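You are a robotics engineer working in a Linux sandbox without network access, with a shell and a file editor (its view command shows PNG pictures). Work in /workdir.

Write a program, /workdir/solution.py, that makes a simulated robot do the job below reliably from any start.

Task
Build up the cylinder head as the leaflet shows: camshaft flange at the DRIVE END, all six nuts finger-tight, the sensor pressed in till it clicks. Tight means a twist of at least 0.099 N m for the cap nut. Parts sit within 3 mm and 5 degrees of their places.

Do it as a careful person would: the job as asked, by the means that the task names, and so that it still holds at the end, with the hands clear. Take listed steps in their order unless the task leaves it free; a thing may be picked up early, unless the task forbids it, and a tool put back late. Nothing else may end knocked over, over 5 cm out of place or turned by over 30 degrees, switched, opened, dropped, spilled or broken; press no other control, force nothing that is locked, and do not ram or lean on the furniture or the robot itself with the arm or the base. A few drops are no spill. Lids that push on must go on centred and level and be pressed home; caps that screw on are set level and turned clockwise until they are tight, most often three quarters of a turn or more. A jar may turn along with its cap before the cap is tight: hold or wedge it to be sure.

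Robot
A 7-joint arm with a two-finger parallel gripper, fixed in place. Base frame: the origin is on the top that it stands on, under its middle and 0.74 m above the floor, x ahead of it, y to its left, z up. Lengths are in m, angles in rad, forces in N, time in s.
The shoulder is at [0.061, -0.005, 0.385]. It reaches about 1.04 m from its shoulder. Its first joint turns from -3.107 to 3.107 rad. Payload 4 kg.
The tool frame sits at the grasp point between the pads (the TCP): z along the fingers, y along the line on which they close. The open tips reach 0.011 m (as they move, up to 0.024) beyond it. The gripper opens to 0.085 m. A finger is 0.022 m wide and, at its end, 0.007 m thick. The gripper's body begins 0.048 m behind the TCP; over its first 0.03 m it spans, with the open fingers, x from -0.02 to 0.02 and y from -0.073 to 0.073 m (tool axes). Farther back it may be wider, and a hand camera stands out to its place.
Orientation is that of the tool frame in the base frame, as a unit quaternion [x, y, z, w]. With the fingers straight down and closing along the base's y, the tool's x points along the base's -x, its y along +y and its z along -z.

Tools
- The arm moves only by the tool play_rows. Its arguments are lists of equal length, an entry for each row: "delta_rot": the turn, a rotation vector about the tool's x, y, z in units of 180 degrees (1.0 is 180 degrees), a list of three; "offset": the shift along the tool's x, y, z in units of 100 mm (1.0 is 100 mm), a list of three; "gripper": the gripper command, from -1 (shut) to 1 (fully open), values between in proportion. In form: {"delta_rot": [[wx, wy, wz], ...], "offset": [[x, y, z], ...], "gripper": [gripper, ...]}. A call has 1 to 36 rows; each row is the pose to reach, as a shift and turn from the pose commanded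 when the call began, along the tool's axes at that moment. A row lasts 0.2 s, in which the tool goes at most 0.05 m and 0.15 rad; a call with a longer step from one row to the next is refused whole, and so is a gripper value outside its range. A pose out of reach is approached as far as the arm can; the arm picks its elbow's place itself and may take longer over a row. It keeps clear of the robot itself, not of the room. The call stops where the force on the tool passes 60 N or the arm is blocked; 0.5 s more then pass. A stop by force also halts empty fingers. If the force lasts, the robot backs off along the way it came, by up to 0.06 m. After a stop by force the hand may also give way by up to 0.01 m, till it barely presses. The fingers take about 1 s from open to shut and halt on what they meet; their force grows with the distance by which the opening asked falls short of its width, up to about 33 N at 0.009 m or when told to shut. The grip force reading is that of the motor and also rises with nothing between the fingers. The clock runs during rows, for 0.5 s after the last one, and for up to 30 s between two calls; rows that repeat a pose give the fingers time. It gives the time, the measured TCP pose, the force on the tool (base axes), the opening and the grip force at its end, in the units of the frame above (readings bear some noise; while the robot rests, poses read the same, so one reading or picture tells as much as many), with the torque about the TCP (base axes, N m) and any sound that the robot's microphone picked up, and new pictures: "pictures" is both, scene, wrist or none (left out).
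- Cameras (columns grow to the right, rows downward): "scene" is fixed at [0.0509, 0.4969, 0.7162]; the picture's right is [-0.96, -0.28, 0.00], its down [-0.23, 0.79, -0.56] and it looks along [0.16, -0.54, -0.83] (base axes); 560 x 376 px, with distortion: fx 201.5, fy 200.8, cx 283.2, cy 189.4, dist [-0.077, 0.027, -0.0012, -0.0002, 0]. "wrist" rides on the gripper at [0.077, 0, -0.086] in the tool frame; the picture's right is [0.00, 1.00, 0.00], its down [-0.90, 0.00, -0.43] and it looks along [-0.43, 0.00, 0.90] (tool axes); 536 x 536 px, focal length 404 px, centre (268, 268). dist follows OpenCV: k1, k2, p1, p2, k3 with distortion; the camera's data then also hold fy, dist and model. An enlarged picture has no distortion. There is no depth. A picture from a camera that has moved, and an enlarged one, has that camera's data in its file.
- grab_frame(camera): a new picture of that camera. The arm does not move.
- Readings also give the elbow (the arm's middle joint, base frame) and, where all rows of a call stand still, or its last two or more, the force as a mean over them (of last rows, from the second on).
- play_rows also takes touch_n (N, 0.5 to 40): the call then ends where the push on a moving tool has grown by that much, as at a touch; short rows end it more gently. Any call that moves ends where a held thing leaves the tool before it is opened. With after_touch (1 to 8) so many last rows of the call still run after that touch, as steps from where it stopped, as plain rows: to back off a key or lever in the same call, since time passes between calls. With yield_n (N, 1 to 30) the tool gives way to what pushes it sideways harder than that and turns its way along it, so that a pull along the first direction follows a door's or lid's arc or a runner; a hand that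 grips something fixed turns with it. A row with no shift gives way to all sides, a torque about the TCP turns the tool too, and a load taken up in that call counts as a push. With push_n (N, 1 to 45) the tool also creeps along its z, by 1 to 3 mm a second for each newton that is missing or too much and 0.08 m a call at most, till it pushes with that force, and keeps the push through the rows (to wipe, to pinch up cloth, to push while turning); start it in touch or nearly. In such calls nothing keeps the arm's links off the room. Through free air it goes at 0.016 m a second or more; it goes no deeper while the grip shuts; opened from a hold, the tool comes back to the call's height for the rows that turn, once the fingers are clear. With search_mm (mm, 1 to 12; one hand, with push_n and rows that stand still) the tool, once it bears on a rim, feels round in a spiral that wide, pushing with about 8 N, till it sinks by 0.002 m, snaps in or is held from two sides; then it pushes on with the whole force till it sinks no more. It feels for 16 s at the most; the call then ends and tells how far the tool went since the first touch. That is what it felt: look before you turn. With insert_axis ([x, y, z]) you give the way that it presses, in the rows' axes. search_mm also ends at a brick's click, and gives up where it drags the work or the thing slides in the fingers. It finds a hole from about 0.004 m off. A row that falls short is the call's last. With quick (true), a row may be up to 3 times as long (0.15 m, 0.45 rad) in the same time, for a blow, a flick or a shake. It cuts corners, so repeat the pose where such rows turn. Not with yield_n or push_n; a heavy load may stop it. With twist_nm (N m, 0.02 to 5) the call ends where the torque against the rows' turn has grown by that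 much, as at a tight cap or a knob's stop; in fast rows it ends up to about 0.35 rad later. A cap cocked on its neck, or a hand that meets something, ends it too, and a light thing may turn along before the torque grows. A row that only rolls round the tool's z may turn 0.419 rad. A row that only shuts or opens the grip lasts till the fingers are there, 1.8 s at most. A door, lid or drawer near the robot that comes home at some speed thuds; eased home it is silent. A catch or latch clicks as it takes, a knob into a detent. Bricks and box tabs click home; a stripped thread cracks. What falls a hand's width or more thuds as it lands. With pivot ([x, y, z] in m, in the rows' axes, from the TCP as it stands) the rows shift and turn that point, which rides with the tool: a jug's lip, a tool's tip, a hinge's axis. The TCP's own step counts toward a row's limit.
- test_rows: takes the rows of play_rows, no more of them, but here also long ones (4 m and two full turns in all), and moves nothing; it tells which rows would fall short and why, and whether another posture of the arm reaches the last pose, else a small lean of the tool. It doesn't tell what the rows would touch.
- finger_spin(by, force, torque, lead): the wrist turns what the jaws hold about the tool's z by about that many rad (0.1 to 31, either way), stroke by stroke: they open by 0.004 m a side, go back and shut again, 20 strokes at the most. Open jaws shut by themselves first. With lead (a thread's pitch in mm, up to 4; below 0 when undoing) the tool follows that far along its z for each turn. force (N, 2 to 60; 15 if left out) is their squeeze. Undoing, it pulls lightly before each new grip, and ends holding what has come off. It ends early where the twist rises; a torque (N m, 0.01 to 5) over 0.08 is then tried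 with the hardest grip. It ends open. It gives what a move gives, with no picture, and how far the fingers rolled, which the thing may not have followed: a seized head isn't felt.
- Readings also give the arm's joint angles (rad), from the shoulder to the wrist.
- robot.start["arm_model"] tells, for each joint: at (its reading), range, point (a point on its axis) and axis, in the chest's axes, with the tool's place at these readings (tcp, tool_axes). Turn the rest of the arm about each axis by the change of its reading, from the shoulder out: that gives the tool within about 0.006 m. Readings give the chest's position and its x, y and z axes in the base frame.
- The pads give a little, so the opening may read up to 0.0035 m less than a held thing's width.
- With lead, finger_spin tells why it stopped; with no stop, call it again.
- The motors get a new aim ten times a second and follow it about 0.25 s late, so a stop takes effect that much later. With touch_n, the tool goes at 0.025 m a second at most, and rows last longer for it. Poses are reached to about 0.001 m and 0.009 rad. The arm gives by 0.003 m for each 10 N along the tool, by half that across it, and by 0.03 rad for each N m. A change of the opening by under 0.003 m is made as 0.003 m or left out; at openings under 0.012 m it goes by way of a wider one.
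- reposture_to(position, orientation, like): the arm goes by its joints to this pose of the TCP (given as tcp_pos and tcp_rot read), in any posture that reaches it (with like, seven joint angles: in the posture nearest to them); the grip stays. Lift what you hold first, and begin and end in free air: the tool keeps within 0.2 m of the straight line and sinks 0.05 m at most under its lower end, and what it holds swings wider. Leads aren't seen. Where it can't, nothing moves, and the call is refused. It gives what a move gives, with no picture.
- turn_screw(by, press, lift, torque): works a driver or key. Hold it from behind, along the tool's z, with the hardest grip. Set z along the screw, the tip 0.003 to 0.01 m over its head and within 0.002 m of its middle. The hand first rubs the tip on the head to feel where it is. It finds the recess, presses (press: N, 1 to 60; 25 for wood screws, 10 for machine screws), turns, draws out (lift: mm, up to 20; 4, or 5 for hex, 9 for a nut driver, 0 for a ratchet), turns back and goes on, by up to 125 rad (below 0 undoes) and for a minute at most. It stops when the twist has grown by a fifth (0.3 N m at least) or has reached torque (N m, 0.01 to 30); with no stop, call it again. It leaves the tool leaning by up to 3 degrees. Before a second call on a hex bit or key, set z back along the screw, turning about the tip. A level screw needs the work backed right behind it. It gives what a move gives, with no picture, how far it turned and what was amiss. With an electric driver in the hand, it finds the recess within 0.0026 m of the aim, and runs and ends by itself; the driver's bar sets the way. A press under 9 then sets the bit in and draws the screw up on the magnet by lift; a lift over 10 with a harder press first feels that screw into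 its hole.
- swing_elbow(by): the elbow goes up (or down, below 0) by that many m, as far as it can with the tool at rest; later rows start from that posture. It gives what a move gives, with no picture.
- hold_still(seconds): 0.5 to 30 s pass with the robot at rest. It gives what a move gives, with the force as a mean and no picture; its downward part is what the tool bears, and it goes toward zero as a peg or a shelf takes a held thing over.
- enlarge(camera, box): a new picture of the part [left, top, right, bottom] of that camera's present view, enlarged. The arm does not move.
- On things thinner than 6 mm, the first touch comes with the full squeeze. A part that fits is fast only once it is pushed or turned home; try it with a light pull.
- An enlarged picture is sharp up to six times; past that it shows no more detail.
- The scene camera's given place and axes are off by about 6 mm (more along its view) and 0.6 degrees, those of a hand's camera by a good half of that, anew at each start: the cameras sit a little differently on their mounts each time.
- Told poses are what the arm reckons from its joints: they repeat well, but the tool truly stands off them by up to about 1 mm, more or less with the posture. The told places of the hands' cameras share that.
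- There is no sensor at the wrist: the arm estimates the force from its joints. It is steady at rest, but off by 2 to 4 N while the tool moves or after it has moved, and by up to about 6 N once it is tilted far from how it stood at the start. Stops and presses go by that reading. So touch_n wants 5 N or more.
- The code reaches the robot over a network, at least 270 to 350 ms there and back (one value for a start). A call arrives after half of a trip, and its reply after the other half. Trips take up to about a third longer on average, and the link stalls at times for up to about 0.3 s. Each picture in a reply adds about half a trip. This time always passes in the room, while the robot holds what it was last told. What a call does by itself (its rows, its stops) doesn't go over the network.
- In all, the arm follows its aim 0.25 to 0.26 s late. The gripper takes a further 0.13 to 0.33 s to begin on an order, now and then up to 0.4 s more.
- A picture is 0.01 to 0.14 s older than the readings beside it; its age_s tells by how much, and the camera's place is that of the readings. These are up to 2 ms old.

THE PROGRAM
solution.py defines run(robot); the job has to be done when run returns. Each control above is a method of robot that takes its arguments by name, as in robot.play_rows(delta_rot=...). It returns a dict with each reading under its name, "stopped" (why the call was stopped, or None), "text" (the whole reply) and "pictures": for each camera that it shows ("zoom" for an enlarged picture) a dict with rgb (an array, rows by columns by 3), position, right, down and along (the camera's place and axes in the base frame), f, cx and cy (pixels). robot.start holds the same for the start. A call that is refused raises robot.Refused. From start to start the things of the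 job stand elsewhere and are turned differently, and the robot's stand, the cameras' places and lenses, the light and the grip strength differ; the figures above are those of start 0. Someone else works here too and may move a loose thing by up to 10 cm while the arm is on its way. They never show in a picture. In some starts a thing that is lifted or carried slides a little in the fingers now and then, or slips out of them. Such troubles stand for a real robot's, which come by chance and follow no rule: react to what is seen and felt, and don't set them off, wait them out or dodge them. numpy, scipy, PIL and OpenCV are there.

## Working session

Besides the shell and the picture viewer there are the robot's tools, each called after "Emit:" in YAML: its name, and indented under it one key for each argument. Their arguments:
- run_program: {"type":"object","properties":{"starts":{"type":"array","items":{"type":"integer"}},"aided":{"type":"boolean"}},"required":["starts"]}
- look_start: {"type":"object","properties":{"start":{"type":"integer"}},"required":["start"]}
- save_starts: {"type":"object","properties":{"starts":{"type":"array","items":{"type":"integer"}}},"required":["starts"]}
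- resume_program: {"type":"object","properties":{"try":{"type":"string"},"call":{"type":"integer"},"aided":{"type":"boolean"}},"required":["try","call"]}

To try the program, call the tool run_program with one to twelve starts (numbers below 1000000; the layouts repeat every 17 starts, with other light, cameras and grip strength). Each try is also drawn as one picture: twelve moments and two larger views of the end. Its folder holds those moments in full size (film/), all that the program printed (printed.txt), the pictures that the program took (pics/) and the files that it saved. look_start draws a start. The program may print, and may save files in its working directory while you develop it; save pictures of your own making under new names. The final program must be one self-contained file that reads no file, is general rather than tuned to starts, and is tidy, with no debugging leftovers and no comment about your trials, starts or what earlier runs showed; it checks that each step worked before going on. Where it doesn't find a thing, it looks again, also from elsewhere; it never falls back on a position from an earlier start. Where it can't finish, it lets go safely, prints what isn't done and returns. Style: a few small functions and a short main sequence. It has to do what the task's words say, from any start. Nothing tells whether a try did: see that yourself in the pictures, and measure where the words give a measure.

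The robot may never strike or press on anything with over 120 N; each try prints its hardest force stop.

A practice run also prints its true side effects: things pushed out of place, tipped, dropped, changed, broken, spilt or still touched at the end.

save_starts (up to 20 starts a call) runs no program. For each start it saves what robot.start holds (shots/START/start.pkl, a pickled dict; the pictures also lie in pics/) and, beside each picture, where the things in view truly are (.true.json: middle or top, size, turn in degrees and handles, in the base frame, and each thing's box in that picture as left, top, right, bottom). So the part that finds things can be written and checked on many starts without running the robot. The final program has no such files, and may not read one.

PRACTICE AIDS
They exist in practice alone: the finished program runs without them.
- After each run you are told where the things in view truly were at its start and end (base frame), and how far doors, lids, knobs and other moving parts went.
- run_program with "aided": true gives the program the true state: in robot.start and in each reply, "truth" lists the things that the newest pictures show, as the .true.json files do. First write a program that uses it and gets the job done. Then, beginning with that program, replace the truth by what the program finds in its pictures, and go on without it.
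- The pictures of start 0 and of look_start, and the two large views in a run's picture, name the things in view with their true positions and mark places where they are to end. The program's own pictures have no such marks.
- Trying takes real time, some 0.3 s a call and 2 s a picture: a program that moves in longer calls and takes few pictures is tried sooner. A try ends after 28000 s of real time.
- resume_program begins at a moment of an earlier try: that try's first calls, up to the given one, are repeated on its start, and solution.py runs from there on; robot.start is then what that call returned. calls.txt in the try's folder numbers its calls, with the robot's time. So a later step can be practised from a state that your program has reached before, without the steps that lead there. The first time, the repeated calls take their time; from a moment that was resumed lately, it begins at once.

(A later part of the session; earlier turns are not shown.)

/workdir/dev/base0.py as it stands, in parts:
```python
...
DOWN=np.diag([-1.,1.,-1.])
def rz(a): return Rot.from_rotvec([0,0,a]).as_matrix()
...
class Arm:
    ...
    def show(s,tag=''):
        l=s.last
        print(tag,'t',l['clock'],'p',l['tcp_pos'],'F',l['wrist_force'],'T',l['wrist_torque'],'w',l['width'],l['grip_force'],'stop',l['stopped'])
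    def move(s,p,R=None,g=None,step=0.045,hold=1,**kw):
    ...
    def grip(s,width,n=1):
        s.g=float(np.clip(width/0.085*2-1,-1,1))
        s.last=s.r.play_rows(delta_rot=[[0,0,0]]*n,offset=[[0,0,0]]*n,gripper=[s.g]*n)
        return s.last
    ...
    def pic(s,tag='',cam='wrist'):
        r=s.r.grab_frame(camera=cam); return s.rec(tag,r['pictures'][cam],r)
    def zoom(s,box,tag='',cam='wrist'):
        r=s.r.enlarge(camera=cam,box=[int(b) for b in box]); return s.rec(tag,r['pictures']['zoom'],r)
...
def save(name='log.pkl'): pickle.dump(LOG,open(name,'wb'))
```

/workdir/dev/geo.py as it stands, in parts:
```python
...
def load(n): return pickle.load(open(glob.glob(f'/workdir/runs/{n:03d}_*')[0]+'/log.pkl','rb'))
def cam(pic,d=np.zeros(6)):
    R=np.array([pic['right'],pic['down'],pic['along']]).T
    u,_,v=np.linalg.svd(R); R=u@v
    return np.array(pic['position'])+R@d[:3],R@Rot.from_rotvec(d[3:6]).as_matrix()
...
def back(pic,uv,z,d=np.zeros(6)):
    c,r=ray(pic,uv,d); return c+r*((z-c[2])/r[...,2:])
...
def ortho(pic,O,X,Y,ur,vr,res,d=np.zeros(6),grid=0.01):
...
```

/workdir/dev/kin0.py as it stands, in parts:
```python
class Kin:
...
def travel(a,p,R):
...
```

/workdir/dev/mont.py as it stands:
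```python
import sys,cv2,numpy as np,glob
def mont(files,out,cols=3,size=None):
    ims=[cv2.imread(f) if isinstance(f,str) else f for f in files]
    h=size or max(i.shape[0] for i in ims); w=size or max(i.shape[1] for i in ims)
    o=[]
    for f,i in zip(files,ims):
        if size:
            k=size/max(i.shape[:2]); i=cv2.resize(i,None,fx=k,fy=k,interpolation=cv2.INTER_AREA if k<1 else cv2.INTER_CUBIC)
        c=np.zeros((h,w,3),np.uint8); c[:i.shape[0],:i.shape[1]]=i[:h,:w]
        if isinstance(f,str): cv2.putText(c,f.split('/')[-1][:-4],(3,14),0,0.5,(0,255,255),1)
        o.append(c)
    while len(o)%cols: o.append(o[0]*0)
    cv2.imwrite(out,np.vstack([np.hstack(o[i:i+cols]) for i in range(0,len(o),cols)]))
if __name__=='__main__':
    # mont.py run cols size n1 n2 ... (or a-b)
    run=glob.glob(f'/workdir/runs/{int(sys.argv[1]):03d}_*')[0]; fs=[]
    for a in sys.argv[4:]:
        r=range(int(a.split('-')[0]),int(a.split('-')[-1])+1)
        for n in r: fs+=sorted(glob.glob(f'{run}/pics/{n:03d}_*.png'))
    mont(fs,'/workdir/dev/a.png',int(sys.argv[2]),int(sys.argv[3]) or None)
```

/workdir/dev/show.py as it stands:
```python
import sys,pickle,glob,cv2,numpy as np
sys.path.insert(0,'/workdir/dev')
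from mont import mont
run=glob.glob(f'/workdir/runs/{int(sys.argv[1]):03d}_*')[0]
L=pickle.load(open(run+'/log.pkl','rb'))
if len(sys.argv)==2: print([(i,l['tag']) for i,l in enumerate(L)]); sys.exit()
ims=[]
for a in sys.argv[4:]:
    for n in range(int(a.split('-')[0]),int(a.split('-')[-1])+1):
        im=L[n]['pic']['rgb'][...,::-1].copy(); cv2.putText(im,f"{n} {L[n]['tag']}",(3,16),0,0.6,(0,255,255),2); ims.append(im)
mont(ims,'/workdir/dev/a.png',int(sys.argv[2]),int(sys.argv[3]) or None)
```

Emit:
run_program:
  starts: [12,16]

```text
start 12: the program ran to its end; ended at 7 s after 6 calls; force stops 0; side effects: none; picture: runs/007_start12/film.png
truly, at the start (base frame, m): bucket tappet middle [0.121, -0.492, 0.013], turned 4.0 degrees; bucket tappet middle [0.274, -0.424, 0.016], turned -104.0 degrees; bucket tappet middle [0.196, -0.312, 0.016], turned -26.0 degrees; bucket tappet middle [0.248, -0.342, 0.016], turned -95.0 degrees; bucket tappet middle [0.116, -0.279, 0.016], turned -139.0 degrees; bucket tappet middle [0.052, -0.386, 0.013], turned 74.0 degrees; bucket tappet middle [0.202, -0.526, 0.013], turned 177.0 degrees; bucket tappet middle [0.146, -0.385, 0.016], turned 9.0 degrees; camshaft middle [0.513, -0.149, 0.034], turned 38.0 degrees; bearing cap middle [0.888, 0.218, 0.011], turned -111.0 degrees; bearing cap middle [0.73, 0.339, 0.011], turned -75.0 degrees; bearing cap middle [0.827, 0.135, 0.014], turned -8.0 degrees; cap nut middle [0.719, -0.001, 0.007], turned 144.0 degrees; cap nut middle [0.675, 0.09, 0.009], turned 101.0 degrees; cap nut middle [0.758, 0.08, 0.009], turned -94.0 degrees; cap nut middle [0.707, 0.109, 0.009], turned -103.0 degrees
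truly, at the end (base frame, m): bucket tappet middle [0.121, -0.492, 0.013], turned 4.0 degrees; bucket tappet middle [0.274, -0.424, 0.016], turned -104.0 degrees; bucket tappet middle [0.196, -0.312, 0.016], turned -26.0 degrees; bucket tappet middle [0.248, -0.342, 0.016], turned -95.0 degrees; bucket tappet middle [0.116, -0.279, 0.016], turned -139.0 degrees; bucket tappet middle [0.052, -0.386, 0.013], turned 74.0 degrees; bucket tappet middle [0.202, -0.526, 0.013], turned 177.0 degrees; bucket tappet middle [0.146, -0.385, 0.016], turned 9.0 degrees; camshaft middle [0.513, -0.149, 0.034], turned 38.0 degrees; bearing cap middle [0.888, 0.218, 0.011], turned -111.0 degrees; bearing cap middle [0.73, 0.339, 0.011], turned -75.0 degrees; bearing cap middle [0.827, 0.135, 0.014], turned -8.0 degrees; cap nut middle [0.719, -0.001, 0.007], turned 144.0 degrees; cap nut middle [0.675, 0.09, 0.009], turned 101.0 degrees; cap nut middle [0.758, 0.08, 0.009], turned -94.0 degrees; cap nut middle [0.707, 0.109, 0.009], turned -103.0 degrees
 t 5.8 p [0.5055, -0.0289, 0.5215] F [2.5, -2.2, -3.7] T [-0.36, 0.53, -0.37] w 0.0853 0.1 stop None
0.0 would fall short: row 1 (row 1: joint 6 at its end (1 is at the shoulder); short by 0.395 m and 2.007 rad; another posture of the arm reaches the last pose)
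-0.1 would fall short: row 1 (row 1: joint 6 at its end (1 is at the shoulder); short by 0.377 m and 1.833 rad; another posture of the arm reaches the last pose)
-0.2 every row is in reach
-0.3 every row is in reach

start 16: the program ran to its end; ended at 10 s after 9 calls; force stops 0; side effects: none; picture: runs/007_start16/film.png
truly, at the start (base frame, m): bucket tappet middle [0.178, -0.209, 0.013], turned 43.0 degrees; bucket tappet middle [0.439, -0.268, 0.013], turned 122.0 degrees; bucket tappet middle [0.467, -0.116, 0.016], turned 12.0 degrees; bucket tappet middle [0.201, -0.056, 0.013], turned 96.0 degrees; bucket tappet middle [0.369, -0.139, 0.016], turned -6.0 degrees; bucket tappet middle [0.291, -0.293, 0.013], turned -177.0 degrees; bucket tappet middle [0.487, -0.333, 0.013], turned 42.0 degrees; bucket tappet middle [0.369, -0.283, 0.013], turned 66.0 degrees; camshaft middle [0.506, 0.197, 0.034], turned 85.0 degrees; bearing cap middle [0.366, 0.514, 0.014], turned 156.0 degrees; bearing cap middle [0.478, 0.722, 0.011], turned -119.0 degrees; bearing cap middle [0.473, 0.624, 0.014], turned 180.0 degrees; cap nut middle [0.461, 0.553, 0.009], turned 129.0 degrees; cap nut middle [0.309, 0.521, 0.009], turned 3.0 degrees; cap nut middle [0.447, 0.506, 0.009], turned 13.0 degrees; cap nut middle [0.369, 0.576, 0.009], turned 95.0 degrees
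truly, at the end (base frame, m): bucket tappet middle [0.178, -0.209, 0.013], turned 43.0 degrees; bucket tappet middle [0.439, -0.268, 0.013], turned 122.0 degrees; bucket tappet middle [0.467, -0.116, 0.016], turned 12.0 degrees; bucket tappet middle [0.201, -0.056, 0.013], turned 96.0 degrees; bucket tappet middle [0.369, -0.139, 0.016], turned -6.0 degrees; bucket tappet middle [0.291, -0.293, 0.013], turned -177.0 degrees; bucket tappet middle [0.487, -0.333, 0.013], turned 42.0 degrees; bucket tappet middle [0.369, -0.283, 0.013], turned 66.0 degrees; camshaft middle [0.506, 0.197, 0.034], turned 85.0 degrees; bearing cap middle [0.366, 0.514, 0.014], turned 156.0 degrees; bearing cap middle [0.478, 0.722, 0.011], turned -119.0 degrees; bearing cap middle [0.473, 0.624, 0.014], turned 180.0 degrees; cap nut middle [0.461, 0.553, 0.009], turned 129.0 degrees; cap nut middle [0.309, 0.521, 0.009], turned 3.0 degrees; cap nut middle [0.447, 0.506, 0.009], turned 13.0 degrees; cap nut middle [0.369, 0.576, 0.009], turned 95.0 degrees
refused it found no way there; nothing moved [-0.26  1.57  0.   -0.61 -2.37  2.58 -2.52]
refused it found no way there; nothing moved [-0.4   0.94  0.    0.95 -0.93  2.49 -0.25]
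refused it found no way there; nothing moved [-0.13  1.25  0.    0.27 -1.4   2.88 -2.04]
 t 7.9 p [0.4493, -0.0115, 0.4925] F [-0.2, 0.7, 2.5] T [-0.15, -0.34, -0.15] w 0.0853 0.1 stop None
0.0 every row is in reach
-0.1 every row is in reach
-0.2 every row is in reach
-0.3 every row is in reach
```

```bash
cd /workdir; python3 -c "
import sys,glob; sys.path.insert(0,'dev')
from mont import mont
mont([sorted(glob.glob(f'runs/007_start{s}/pics/*wrist.png'))[-1] for s in (12,16)],'dev/a.png',2)"
```

```text
(no output)
```

View /workdir/dev/a.png

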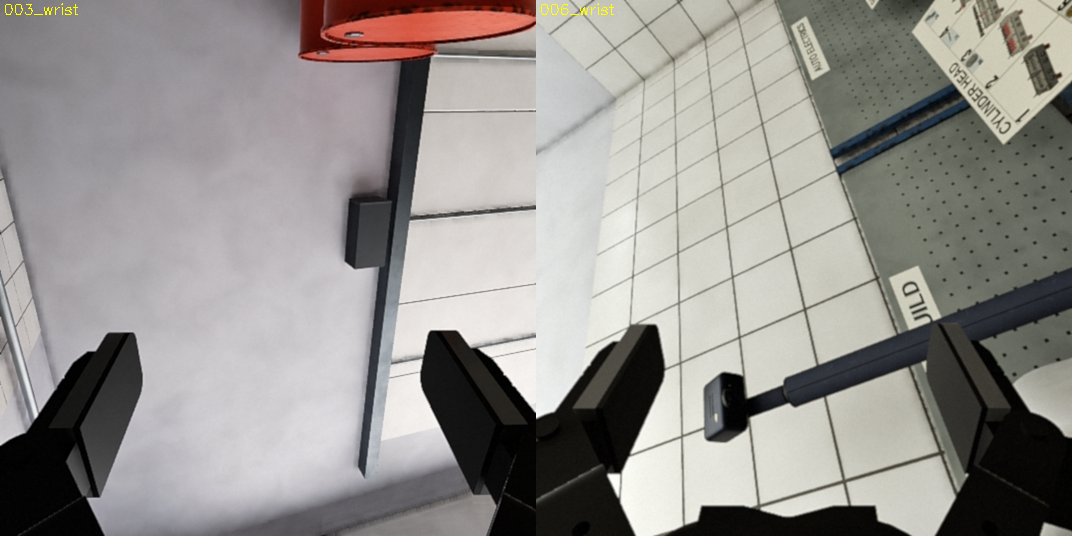

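```bash
cd /workdir
cat > dev/t.py <<'E'
exec(open('dev/geo.py').read())
def sback(pic,uv,z):
    K=np.array([[pic['f'],0,pic['cx']],[0,pic['fy'],pic['cy']],[0,0,1]])
    x=cv2.undistortPoints(np.array(uv,float).reshape(-1,1,2),K,pic['dist']).reshape(-1,2)
    c,R=cam(pic); r=np.c_[x,np.ones(len(x))]@R.T
    return c+r*((z-c[2])/r[:,2:])
S=lambda s:pickle.load(open(f'shots/{s}/start.pkl','rb'))['pictures']['scene']
for s,uv in ((6,(229,911-752)),(0,(350,220)),(1,(975-560,235)),(3,(377,610-376)),(5,(1420-1120,532-376)),(9,(361,160)),(13,(1003-560,628-376)),(16,(1012-560,1045-752))):
    print(s,sback(S(s),uv,0.09),S(s)['position'])
L=load(4); d=np.load('dev/d5.npy'); p=L[0]['pic']
for z in (0.06,0.08,0.1): print(z,back(p,[(238,70),(238,83),(0,70)],z,d))
print(back(p,[(274,111),(535,117)],0.0,d))
p2=L[1]['pic']; print(back(p2,[(940-536,31),(50,10)],0.0,d)); print(back(p,[(80,98),(30,86),(125,86)],0.0,d))
p=S(6); print(sback(p,[(145,922-752),(232,946-752),(240,890-752)],0.1))
p=S(12); print(sback(p,[(173,497-376),(236,513-376),(270,443-376)],0.1))
E
python3 dev/t.py; python3 -c "
import sys,glob; sys.path.insert(0,'dev')
from mont import mont
mont(['runs/004_start6/pics/020_wrist.png','runs/004_start6/pics/023_wrist.png','runs/005_start6/film/09_'+glob.glob('runs/005_start6/film/09_*')[0].split('09_')[-1]],'dev/a.png',3)"
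```

```text
6 [[-0.0366  0.1522  0.09  ]] [0.3971 0.4991 0.716 ]
0 [[-0.0863  0.1476  0.09  ]] [0.0509 0.4969 0.7162]
1 [[-0.0676  0.189   0.09  ]] [0.0521 0.6473 0.7163]
3 [[-0.0718  0.144   0.09  ]] [0.0518 0.4975 0.7155]
5 [[-0.0578  0.1848  0.09  ]] [0.2187 0.6472 0.716 ]
9 [[-0.0679  0.1644  0.09  ]] [0.0509 0.6478 0.7157]
13 [[-0.0647  0.1744  0.09  ]] [0.3998 0.496  0.7163]
16 [[-0.0772  0.1584  0.09  ]] [0.0528 0.4986 0.5561]
0.06 [[ 0.1029  0.2143  0.06  ]
 [ 0.1179  0.2144  0.06  ]
 [ 0.1031 -0.059   0.06  ]]
0.08 [[ 0.1128  0.2159  0.08  ]
 [ 0.1271  0.2159  0.08  ]
 [ 0.113  -0.0456  0.08  ]]
0.1 [[ 0.1227  0.2175  0.1   ]
 [ 0.1364  0.2175  0.1   ]
 [ 0.1229 -0.0322  0.1   ]]
[[0.1264 0.2564 0.    ]
 [0.1338 0.5932 0.    ]]
[[ 0.1254  0.258   0.    ]
 [ 0.1079 -0.0496  0.    ]]
[[ 0.1097  0.005   0.    ]
 [ 0.0942 -0.0601  0.    ]
 [ 0.0941  0.0633  0.    ]]
[[ 0.1081 -0.1416  0.1   ]
 [ 0.1136  0.232   0.1   ]
 [-0.1475  0.1563  0.1   ]]
[[-0.0854 -0.1435  0.1   ]
 [ 0.1388 -0.1463  0.1   ]
 [ 0.1142  0.2234  0.1   ]]
```

View /workdir/dev/a.png

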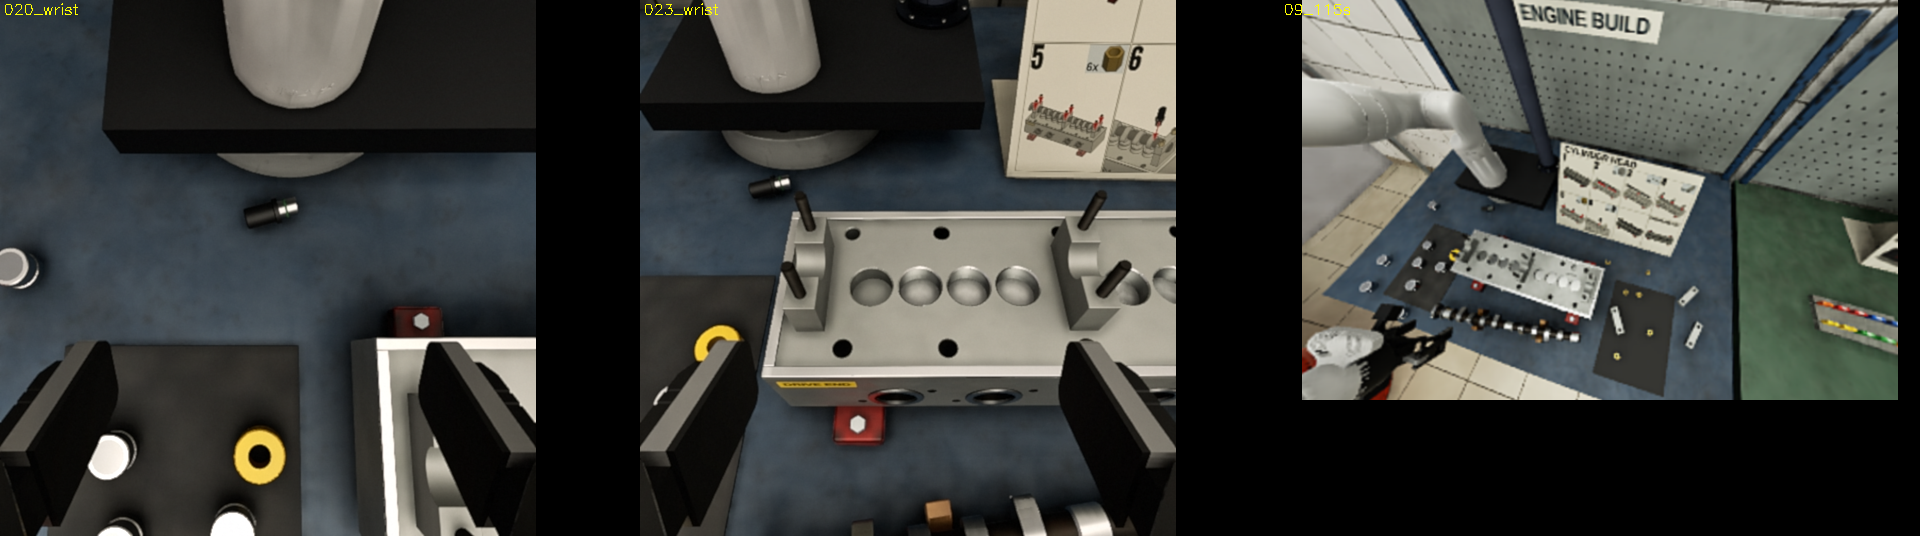

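```bash
cd /workdir
cat > dev/e5.py <<'E'
def run(robot):
    a=Arm(robot); a.kin=Kin(robot.start)
    sp=robot.start['pictures']['scene']; sc=np.array(sp['position'])
    print(robot.start['joint angles'])
    # profile of the hand
    t=sc+0.36*np.array([0.62,-0.35,-0.7]); 
    look=t-sc; yaw=np.arctan2(look[1],look[0])
    def box(p,h):
        q=np.array([sp['right'],sp['down'],sp['along']])@(p-sc); u=q[:2]/q[2]*sp['f']+[sp['cx'],sp['cy']]
        return (u[0]-h*1.5,u[1]-h,u[0]+h*1.5,u[1]+h)
    R=rz(yaw+np.pi)@DOWN; p=t
    travel(a,p,R)
    for w in (0.085,0.022):
        a.grip(w); a.show('grip'); a.zoom(box(p+[0,0,0.04],55),f'side{w}','scene')
    R=rz(yaw+np.pi/2)@DOWN; travel(a,p,R); a.zoom(box(p+[0,0,0.05],55),f'cam','scene')
    R=rz(np.pi)@DOWN; p=np.array([0.42,-0.2,0.25]); travel(a,p,R)
    for k in range(4):
        a.move(p,R); print('err',((a.p-p)*1000).round(1),(Rot.from_matrix(a.R@R.T).as_rotvec()*1000).round(1))
    for w in (0.085,0.072,0.045,0.031,0.013,0.0):
        a.grip(w); a.move([0.42,-0.2,0.035],R); a.show('above')
        a.move([0.42,-0.2,0.0],R,step=0.002,touch_n=6); a.show(f'touch {w}')
        if w==0.085: print(a.last['text'])
        a.pic(f'w{w}')
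        a.move([0.42,-0.2,0.035],R)
    travel(a,[0.42,-0.2,0.3],R)
    for az,r,ps in ((-1.2,0.5,0),(0,0.3,1.5),(0.6,0.65,-2),(0.6,0.3,2),(-0.5,0.45,0)):
        travel(a,np.array([0.06+r*np.cos(az),r*np.sin(az),0.25]),rz(az+np.pi+ps)@DOWN); print(a.last["joints allow a turn about the tool's z of"])
    save()
E
cat dev/base0.py dev/kin0.py dev/e5.py > solution.py
```

```text
(no output)
```

Emit:
run_program:
  starts: [16]

```text
start 16: the program ran to its end; ended at 94 s after 48 calls; force stops 0; side effects: none; picture: runs/008_start16/film.png
truly, at the start (base frame, m): bucket tappet middle [0.178, -0.209, 0.013], turned 43.0 degrees; bucket tappet middle [0.439, -0.268, 0.013], turned 122.0 degrees; bucket tappet middle [0.467, -0.116, 0.016], turned 12.0 degrees; bucket tappet middle [0.201, -0.056, 0.013], turned 96.0 degrees; bucket tappet middle [0.369, -0.139, 0.016], turned -6.0 degrees; bucket tappet middle [0.291, -0.293, 0.013], turned -177.0 degrees; bucket tappet middle [0.487, -0.333, 0.013], turned 42.0 degrees; bucket tappet middle [0.369, -0.283, 0.013], turned 66.0 degrees; camshaft middle [0.506, 0.197, 0.034], turned 85.0 degrees; bearing cap middle [0.366, 0.514, 0.014], turned 156.0 degrees; bearing cap middle [0.478, 0.722, 0.011], turned -119.0 degrees; bearing cap middle [0.473, 0.624, 0.014], turned 180.0 degrees; cap nut middle [0.461, 0.553, 0.009], turned 129.0 degrees; cap nut middle [0.309, 0.521, 0.009], turned 3.0 degrees; cap nut middle [0.447, 0.506, 0.009], turned 13.0 degrees; cap nut middle [0.369, 0.576, 0.009], turned 95.0 degrees
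truly, at the end (base frame, m): bucket tappet middle [0.178, -0.209, 0.013], turned 43.0 degrees; bucket tappet middle [0.439, -0.268, 0.013], turned 122.0 degrees; bucket tappet middle [0.467, -0.116, 0.016], turned 12.0 degrees; bucket tappet middle [0.201, -0.056, 0.013], turned 96.0 degrees; bucket tappet middle [0.369, -0.139, 0.016], turned -6.0 degrees; bucket tappet middle [0.291, -0.293, 0.013], turned -177.0 degrees; bucket tappet middle [0.487, -0.333, 0.013], turned 42.0 degrees; bucket tappet middle [0.369, -0.283, 0.013], turned 66.0 degrees; camshaft middle [0.506, 0.197, 0.034], turned 85.0 degrees; bearing cap middle [0.366, 0.514, 0.014], turned 156.0 degrees; bearing cap middle [0.478, 0.722, 0.011], turned -119.0 degrees; bearing cap middle [0.473, 0.624, 0.014], turned 180.0 degrees; cap nut middle [0.461, 0.553, 0.009], turned 129.0 degrees; cap nut middle [0.309, 0.521, 0.009], turned 3.0 degrees; cap nut middle [0.447, 0.506, 0.009], turned 13.0 degrees; cap nut middle [0.369, 0.576, 0.009], turned 95.0 degrees
as much as was asked; the commanded pose now lies on the row's line, as far along as the tool got
above t 42.4 p [0.4201, -0.1998, 0.0349] F [0.3, 0.0, -2.2] T [0.09, -0.15, -0.01] w 0.0447 0.1 stop None
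touch 0.045 t 44.6 p [0.4201, -0.2005, 0.0249] F [-0.6, -1.4, -1.1] T [0.32, -0.22, 0.08] w 0.0447 0.1 stop stopped in row 7: the force on the tool changed by as much as was asked; the commanded pose now lies on the row's line, as far along as the tool got
above t 48.9 p [0.4204, -0.1996, 0.0348] F [0.2, -0.3, -1.1] T [0.06, -0.02, -0.08] w 0.0307 0.1 stop None
touch 0.031 t 51.0 p [0.4206, -0.2006, 0.0266] F [0.6, 0.8, 1.3] T [-0.25, -0.02, -0.1] w 0.0307 0.0 stop stopped in row 7: the force on the tool changed by as much as was asked; the commanded pose now lies on the row's line, as far along as the tool got
above t 55.3 p [0.4202, -0.2001, 0.035] F [0.2, 0.2, -2.5] T [0.09, -0.08, -0.1] w 0.0128 0.0 stop None
touch 0.013 t 57.3 p [0.4204, -0.1995, 0.0275] F [1.9, -0.4, -0.9] T [0.13, 0.33, 0.14] w 0.0128 0.1 stop stopped in row 6: the force on the tool changed by as much as was asked; the commanded pose now lies on the row's line, as far along as the tool got
above t 61.7 p [0.42, -0.1999, 0.0358] F [0.0, 1.5, -1.7] T [-0.37, -0.11, -0.06] w 0.0 28.2 stop None
touch 0.0 t 63.8 p [0.42, -0.2003, 0.0273] F [0.9, 0.5, 0.0] T [-0.08, 0.04, 0.05] w 0.0 27.2 stop stopped in row 6: the force on the tool changed by as much as was asked; the commanded pose now lies on the row's line, as far along as the tool got
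  want [-0.51  0.36  0.    1.78  0.    1.    0.51] got [-1.023, 0.459, -0.73, 1.766, 0.349, 1.049, 0.173] err [0.6 0.5 0. ] [-2. -2.  6.] None []
  want [-1.2   0.6   0.    1.55  0.    0.99  0.  ] got [-1.398, 0.627, -0.312, 1.541, 0.213, 1.012, -0.176] err [-1.   0.3  0.9] [ 4. -1. -4.] None []
[3.84, -3.84]
  want [-0.    0.22  0.    2.2   0.    0.72  1.5 ] got [-0.876, 0.485, -1.171, 2.178, 0.606, 0.86, 0.829] err [-1.3 -0.  -2.7] [-4.  2.  3.] None []
[4.538, -3.142]
  want [ 0.6   0.95  0.    0.84  0.    1.35 -2.  ] got [0.531, 0.97, -0.195, 0.824, 0.168, 1.361, -2.073] err [ 1.  -0.2 -1.1] [-4.  1.  3.] None []
[1.047, -5.411]
  want [0.6  0.22 0.   2.2  0.   0.72 2.  ] got [-0.365, 0.656, -1.415, 2.175, 0.792, 1.011, 1.096] err [-1.   1.1  0.5] [ 3. -3. -3.] None []
[5.061, -2.618]
  want [-0.5   0.5   0.    1.73  0.    0.91  0.  ] got [-0.848, 0.572, -0.517, 1.717, 0.332, 0.949, -0.298] err [-0.9  0.1 -2.3] [ 6.  7. -1.] None []
[4.014, -4.014]
```

```bash
cd /workdir; cat runs/008_start16/printed.txt | head -34 | cut -c1-220; python3 dev/show.py 8 3 0 0-8
```

```text
[1.127, 0.325, -0.075, 1.492, 0.024, 1.325, 1.937]
  want [ 1.04  0.39  0.    1.71  0.    1.04 -1.56] got [1.525, 0.442, 0.691, 1.733, -0.316, 1.08, -1.244] err [ 0.1 -0.1 -0.3] [ 1.  2. -2.] None []
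grip t 7.5 p [0.2761, 0.3726, 0.3041] F [0.3, 1.3, -1.8] T [-0.23, 0.01, 0.06] w 0.0853 0.1 stop None
grip t 9.9 p [0.2761, 0.3726, 0.304] F [0.0, 1.4, -1.8] T [-0.26, -0.03, 0.05] w 0.0223 0.0 stop None
  want [ 1.04  0.39  0.    1.71  0.    1.04 -3.13] got [1.766, 0.564, 1.103, 1.744, -0.539, 1.173, -2.592] err [-0.4 -0.1  0.3] [ 0. -4.  2.] None []
  want [-0.51  0.43  0.    1.86  0.    0.85  0.51] got [-0.988, 0.534, -0.682, 1.843, 0.415, 0.918, 0.112] err [-2.  -0.4 -1.2] [4. 6. 0.] None []
err [ 0.5 -0.2  0.3] [-4. -2. -2.]
err [ 0.4 -0.1  0.2] [-2. -2. -2.]
err [-0.3  0.3  0.4] [-4. -2. -2.]
err [ 0.5  0.3 -0.2] [6. 2. 6.]
above t 27.3 p [0.4191, -0.1997, 0.0342] F [0.2, -1.4, 0.5] T [0.13, 0.03, 0.04] w 0.0847 0.0 stop None
touch 0.085 t 30.9 p [0.42, -0.2004, 0.0139] F [0.4, -0.9, 0.0] T [0.07, 0.1, 0.07] w 0.0853 0.4 stop stopped in row 14: the force on the tool changed by as much as was asked; the commanded pose now lies on the row's lin
clock: 30.9
tcp_pos: [0.42, -0.2004, 0.0139]
tcp_rot: [1.0, -0.002, -0.001, -0.001]
wrist_force: [0.4, -0.9, 0.0]
wrist_torque: [0.07, 0.1, 0.07]
width: 0.0853
grip_force: 0.4
joint angles: [-0.702, 0.979, -0.272, 1.957, 0.792, 0.316, -0.223]
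elbow: [0.322, -0.229, 0.6209]
joints allow a turn about the tool's z of: [4.712, -3.665]
chest position: [-0.0002, -0.0003, 0.3848]
chest axes: [[1.0, 0.0, 0.0], [0.0, 1.0, 0.0], [0.0, 0.0, 1.0]]
stopped in row 14: the force on the tool changed by as much as was asked; the commanded pose now lies on the row's line, as far along as the tool got
above t 35.1 p [0.42, -0.2003, 0.0347] F [-0.5, 0.3, -2.8] T [0.02, -0.01, -0.1] w 0.0719 0.1 stop None
touch 0.072 t 38.0 p [0.4202, -0.2004, 0.0188] F [0.4, 0.2, 1.3] T [-0.06, -0.03, 0.08] w 0.0719 0.5 stop stopped in row 10: the force on the tool changed by as much as was asked; the commanded pose now lies on the row's
above t 42.4 p [0.4201, -0.1998, 0.0349] F [0.3, 0.0, -2.2] T [0.09, -0.15, -0.01] w 0.0447 0.1 stop None
touch 0.045 t 44.6 p [0.4201, -0.2005, 0.0249] F [-0.6, -1.4, -1.1] T [0.32, -0.22, 0.08] w 0.0447 0.1 stop stopped in row 7: the force on the tool changed by as much as was asked; the commanded pose now lies on the row'
above t 48.9 p [0.4204, -0.1996, 0.0348] F [0.2, -0.3, -1.1] T [0.06, -0.02, -0.08] w 0.0307 0.1 stop None
touch 0.031 t 51.0 p [0.4206, -0.2006, 0.0266] F [0.6, 0.8, 1.3] T [-0.25, -0.02, -0.1] w 0.0307 0.0 stop stopped in row 7: the force on the tool changed by as much as was asked; the commanded pose now lies on the row's 
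above t 55.3 p [0.4202, -0.2001, 0.035] F [0.2, 0.2, -2.5] T [0.09, -0.08, -0.1] w 0.0128 0.0 stop None
touch 0.013 t 57.3 p [0.4204, -0.1995, 0.0275] F [1.9, -0.4, -0.9] T [0.13, 0.33, 0.14] w 0.0128 0.1 stop stopped in row 6: the force on the tool changed by as much as was asked; the commanded pose now lies on the row's 
above t 61.7 p [0.42, -0.1999, 0.0358] F [0.0, 1.5, -1.7] T [-0.37, -0.11, -0.06] w 0.0 28.2 stop None
```

View /workdir/dev/a.png

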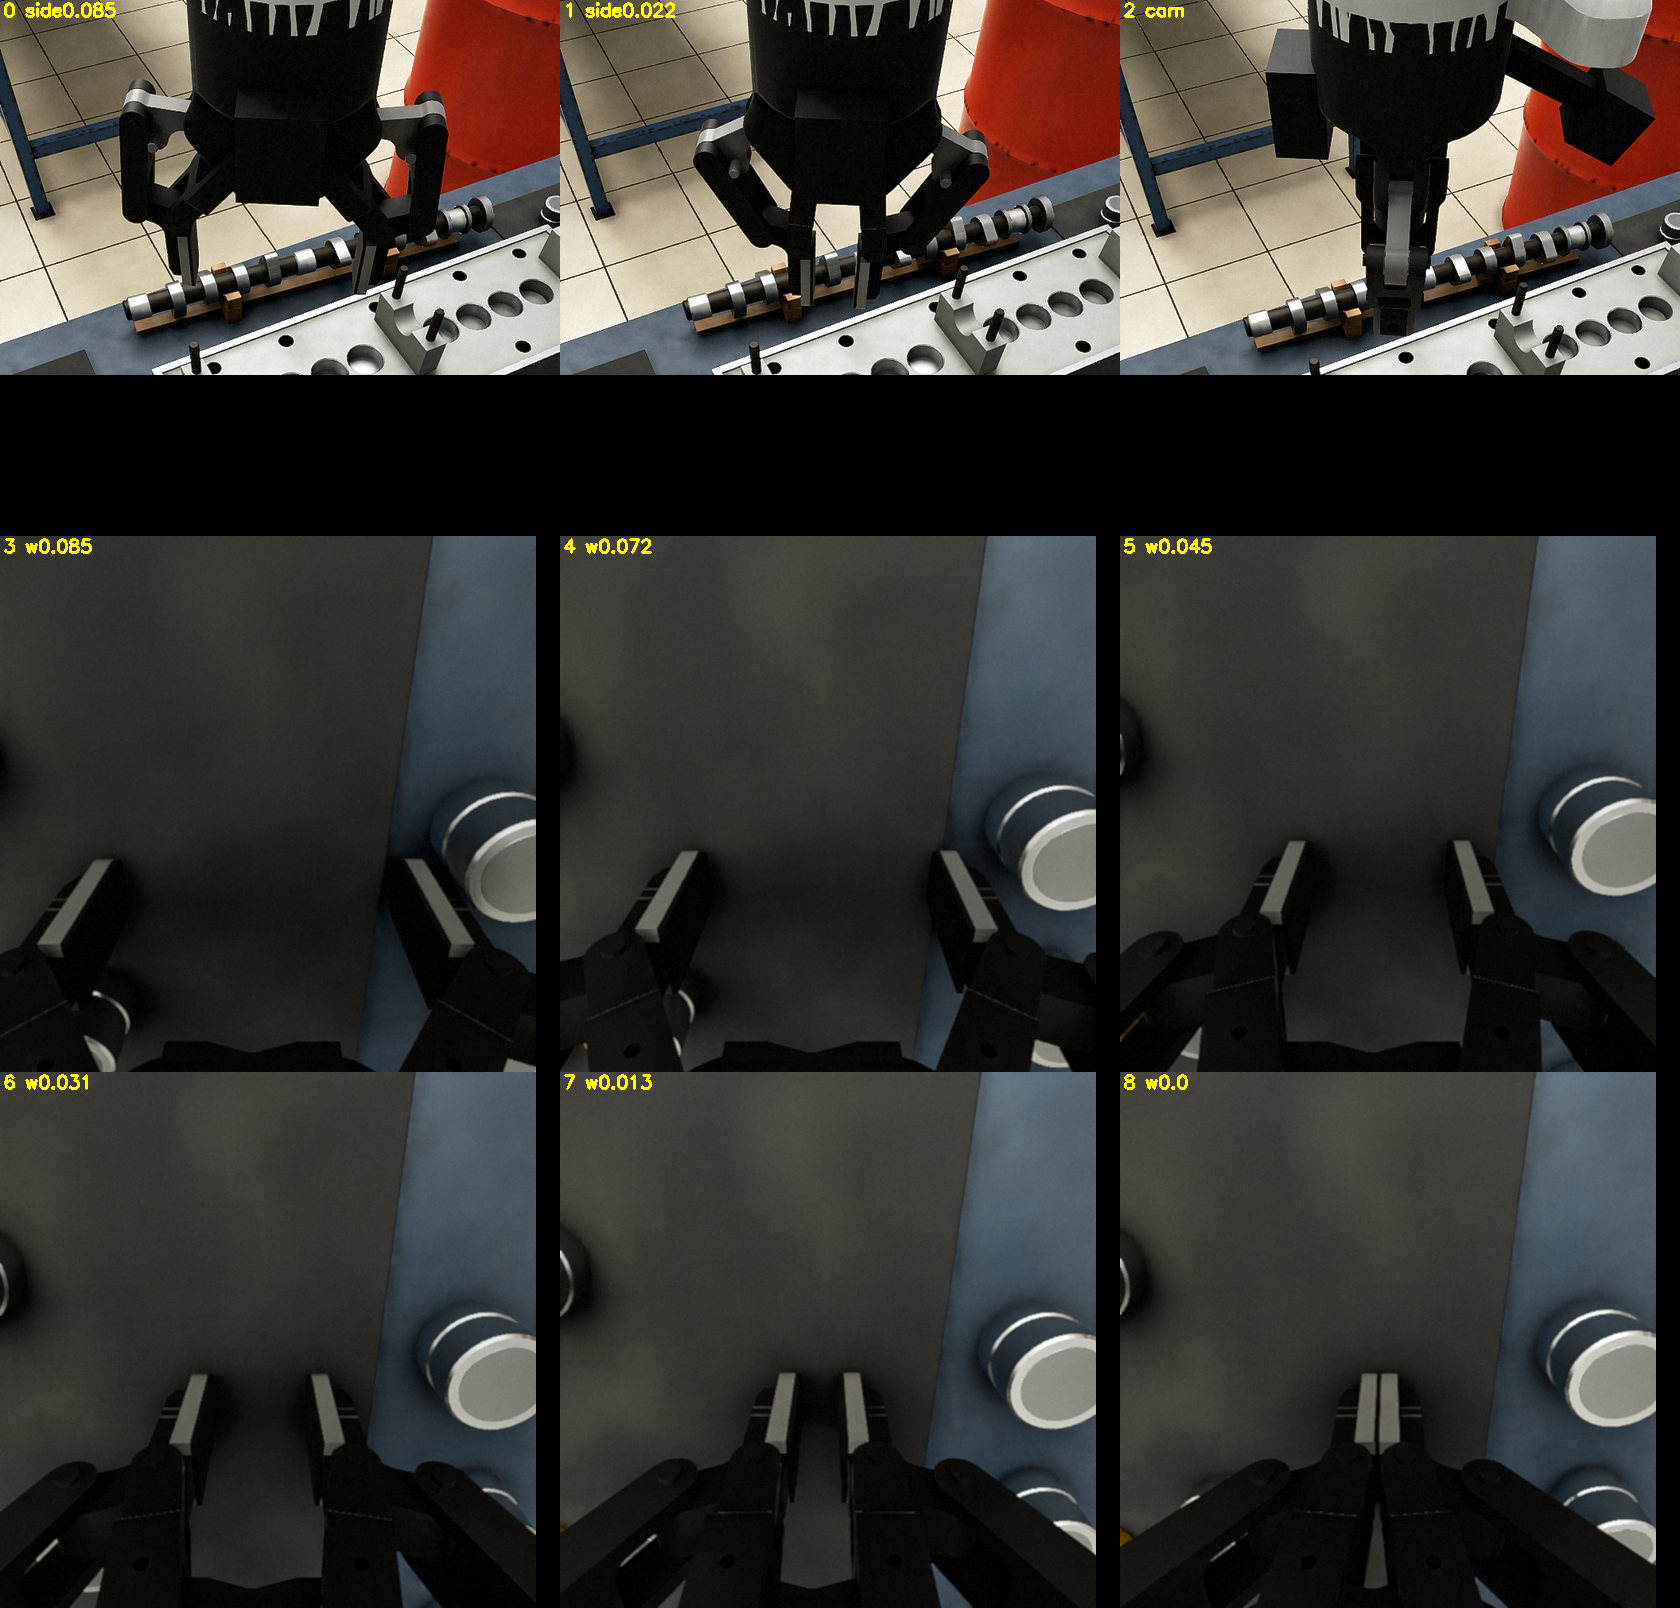

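```bash
cd /workdir
cat > dev/t.py <<'E'
exec(open('dev/geo.py').read())
L=load(8); ims=[]
for i,ax,off in ((0,1,0.012),(1,1,0.012),(2,0,0.015)):
    l=L[i]; R=l['R']; n=R[:,1-ax]; s=np.sign(n@(np.array(l['pic']['position'])-l['p']))
    l['pic']['rgb']=(255*(l['pic']['rgb']/255.)**0.6).astype(np.uint8)
    ims.append(ortho(l['pic'],l['p']+s*n*off,R[:,ax],-R[:,2],(-0.085,0.085) if ax else (-0.075,0.125),(-0.04,0.17),0.00033))
cv2.imwrite('dev/a.png',np.hstack(ims))
E
python3 dev/t.py
```

```text
(no output)
```

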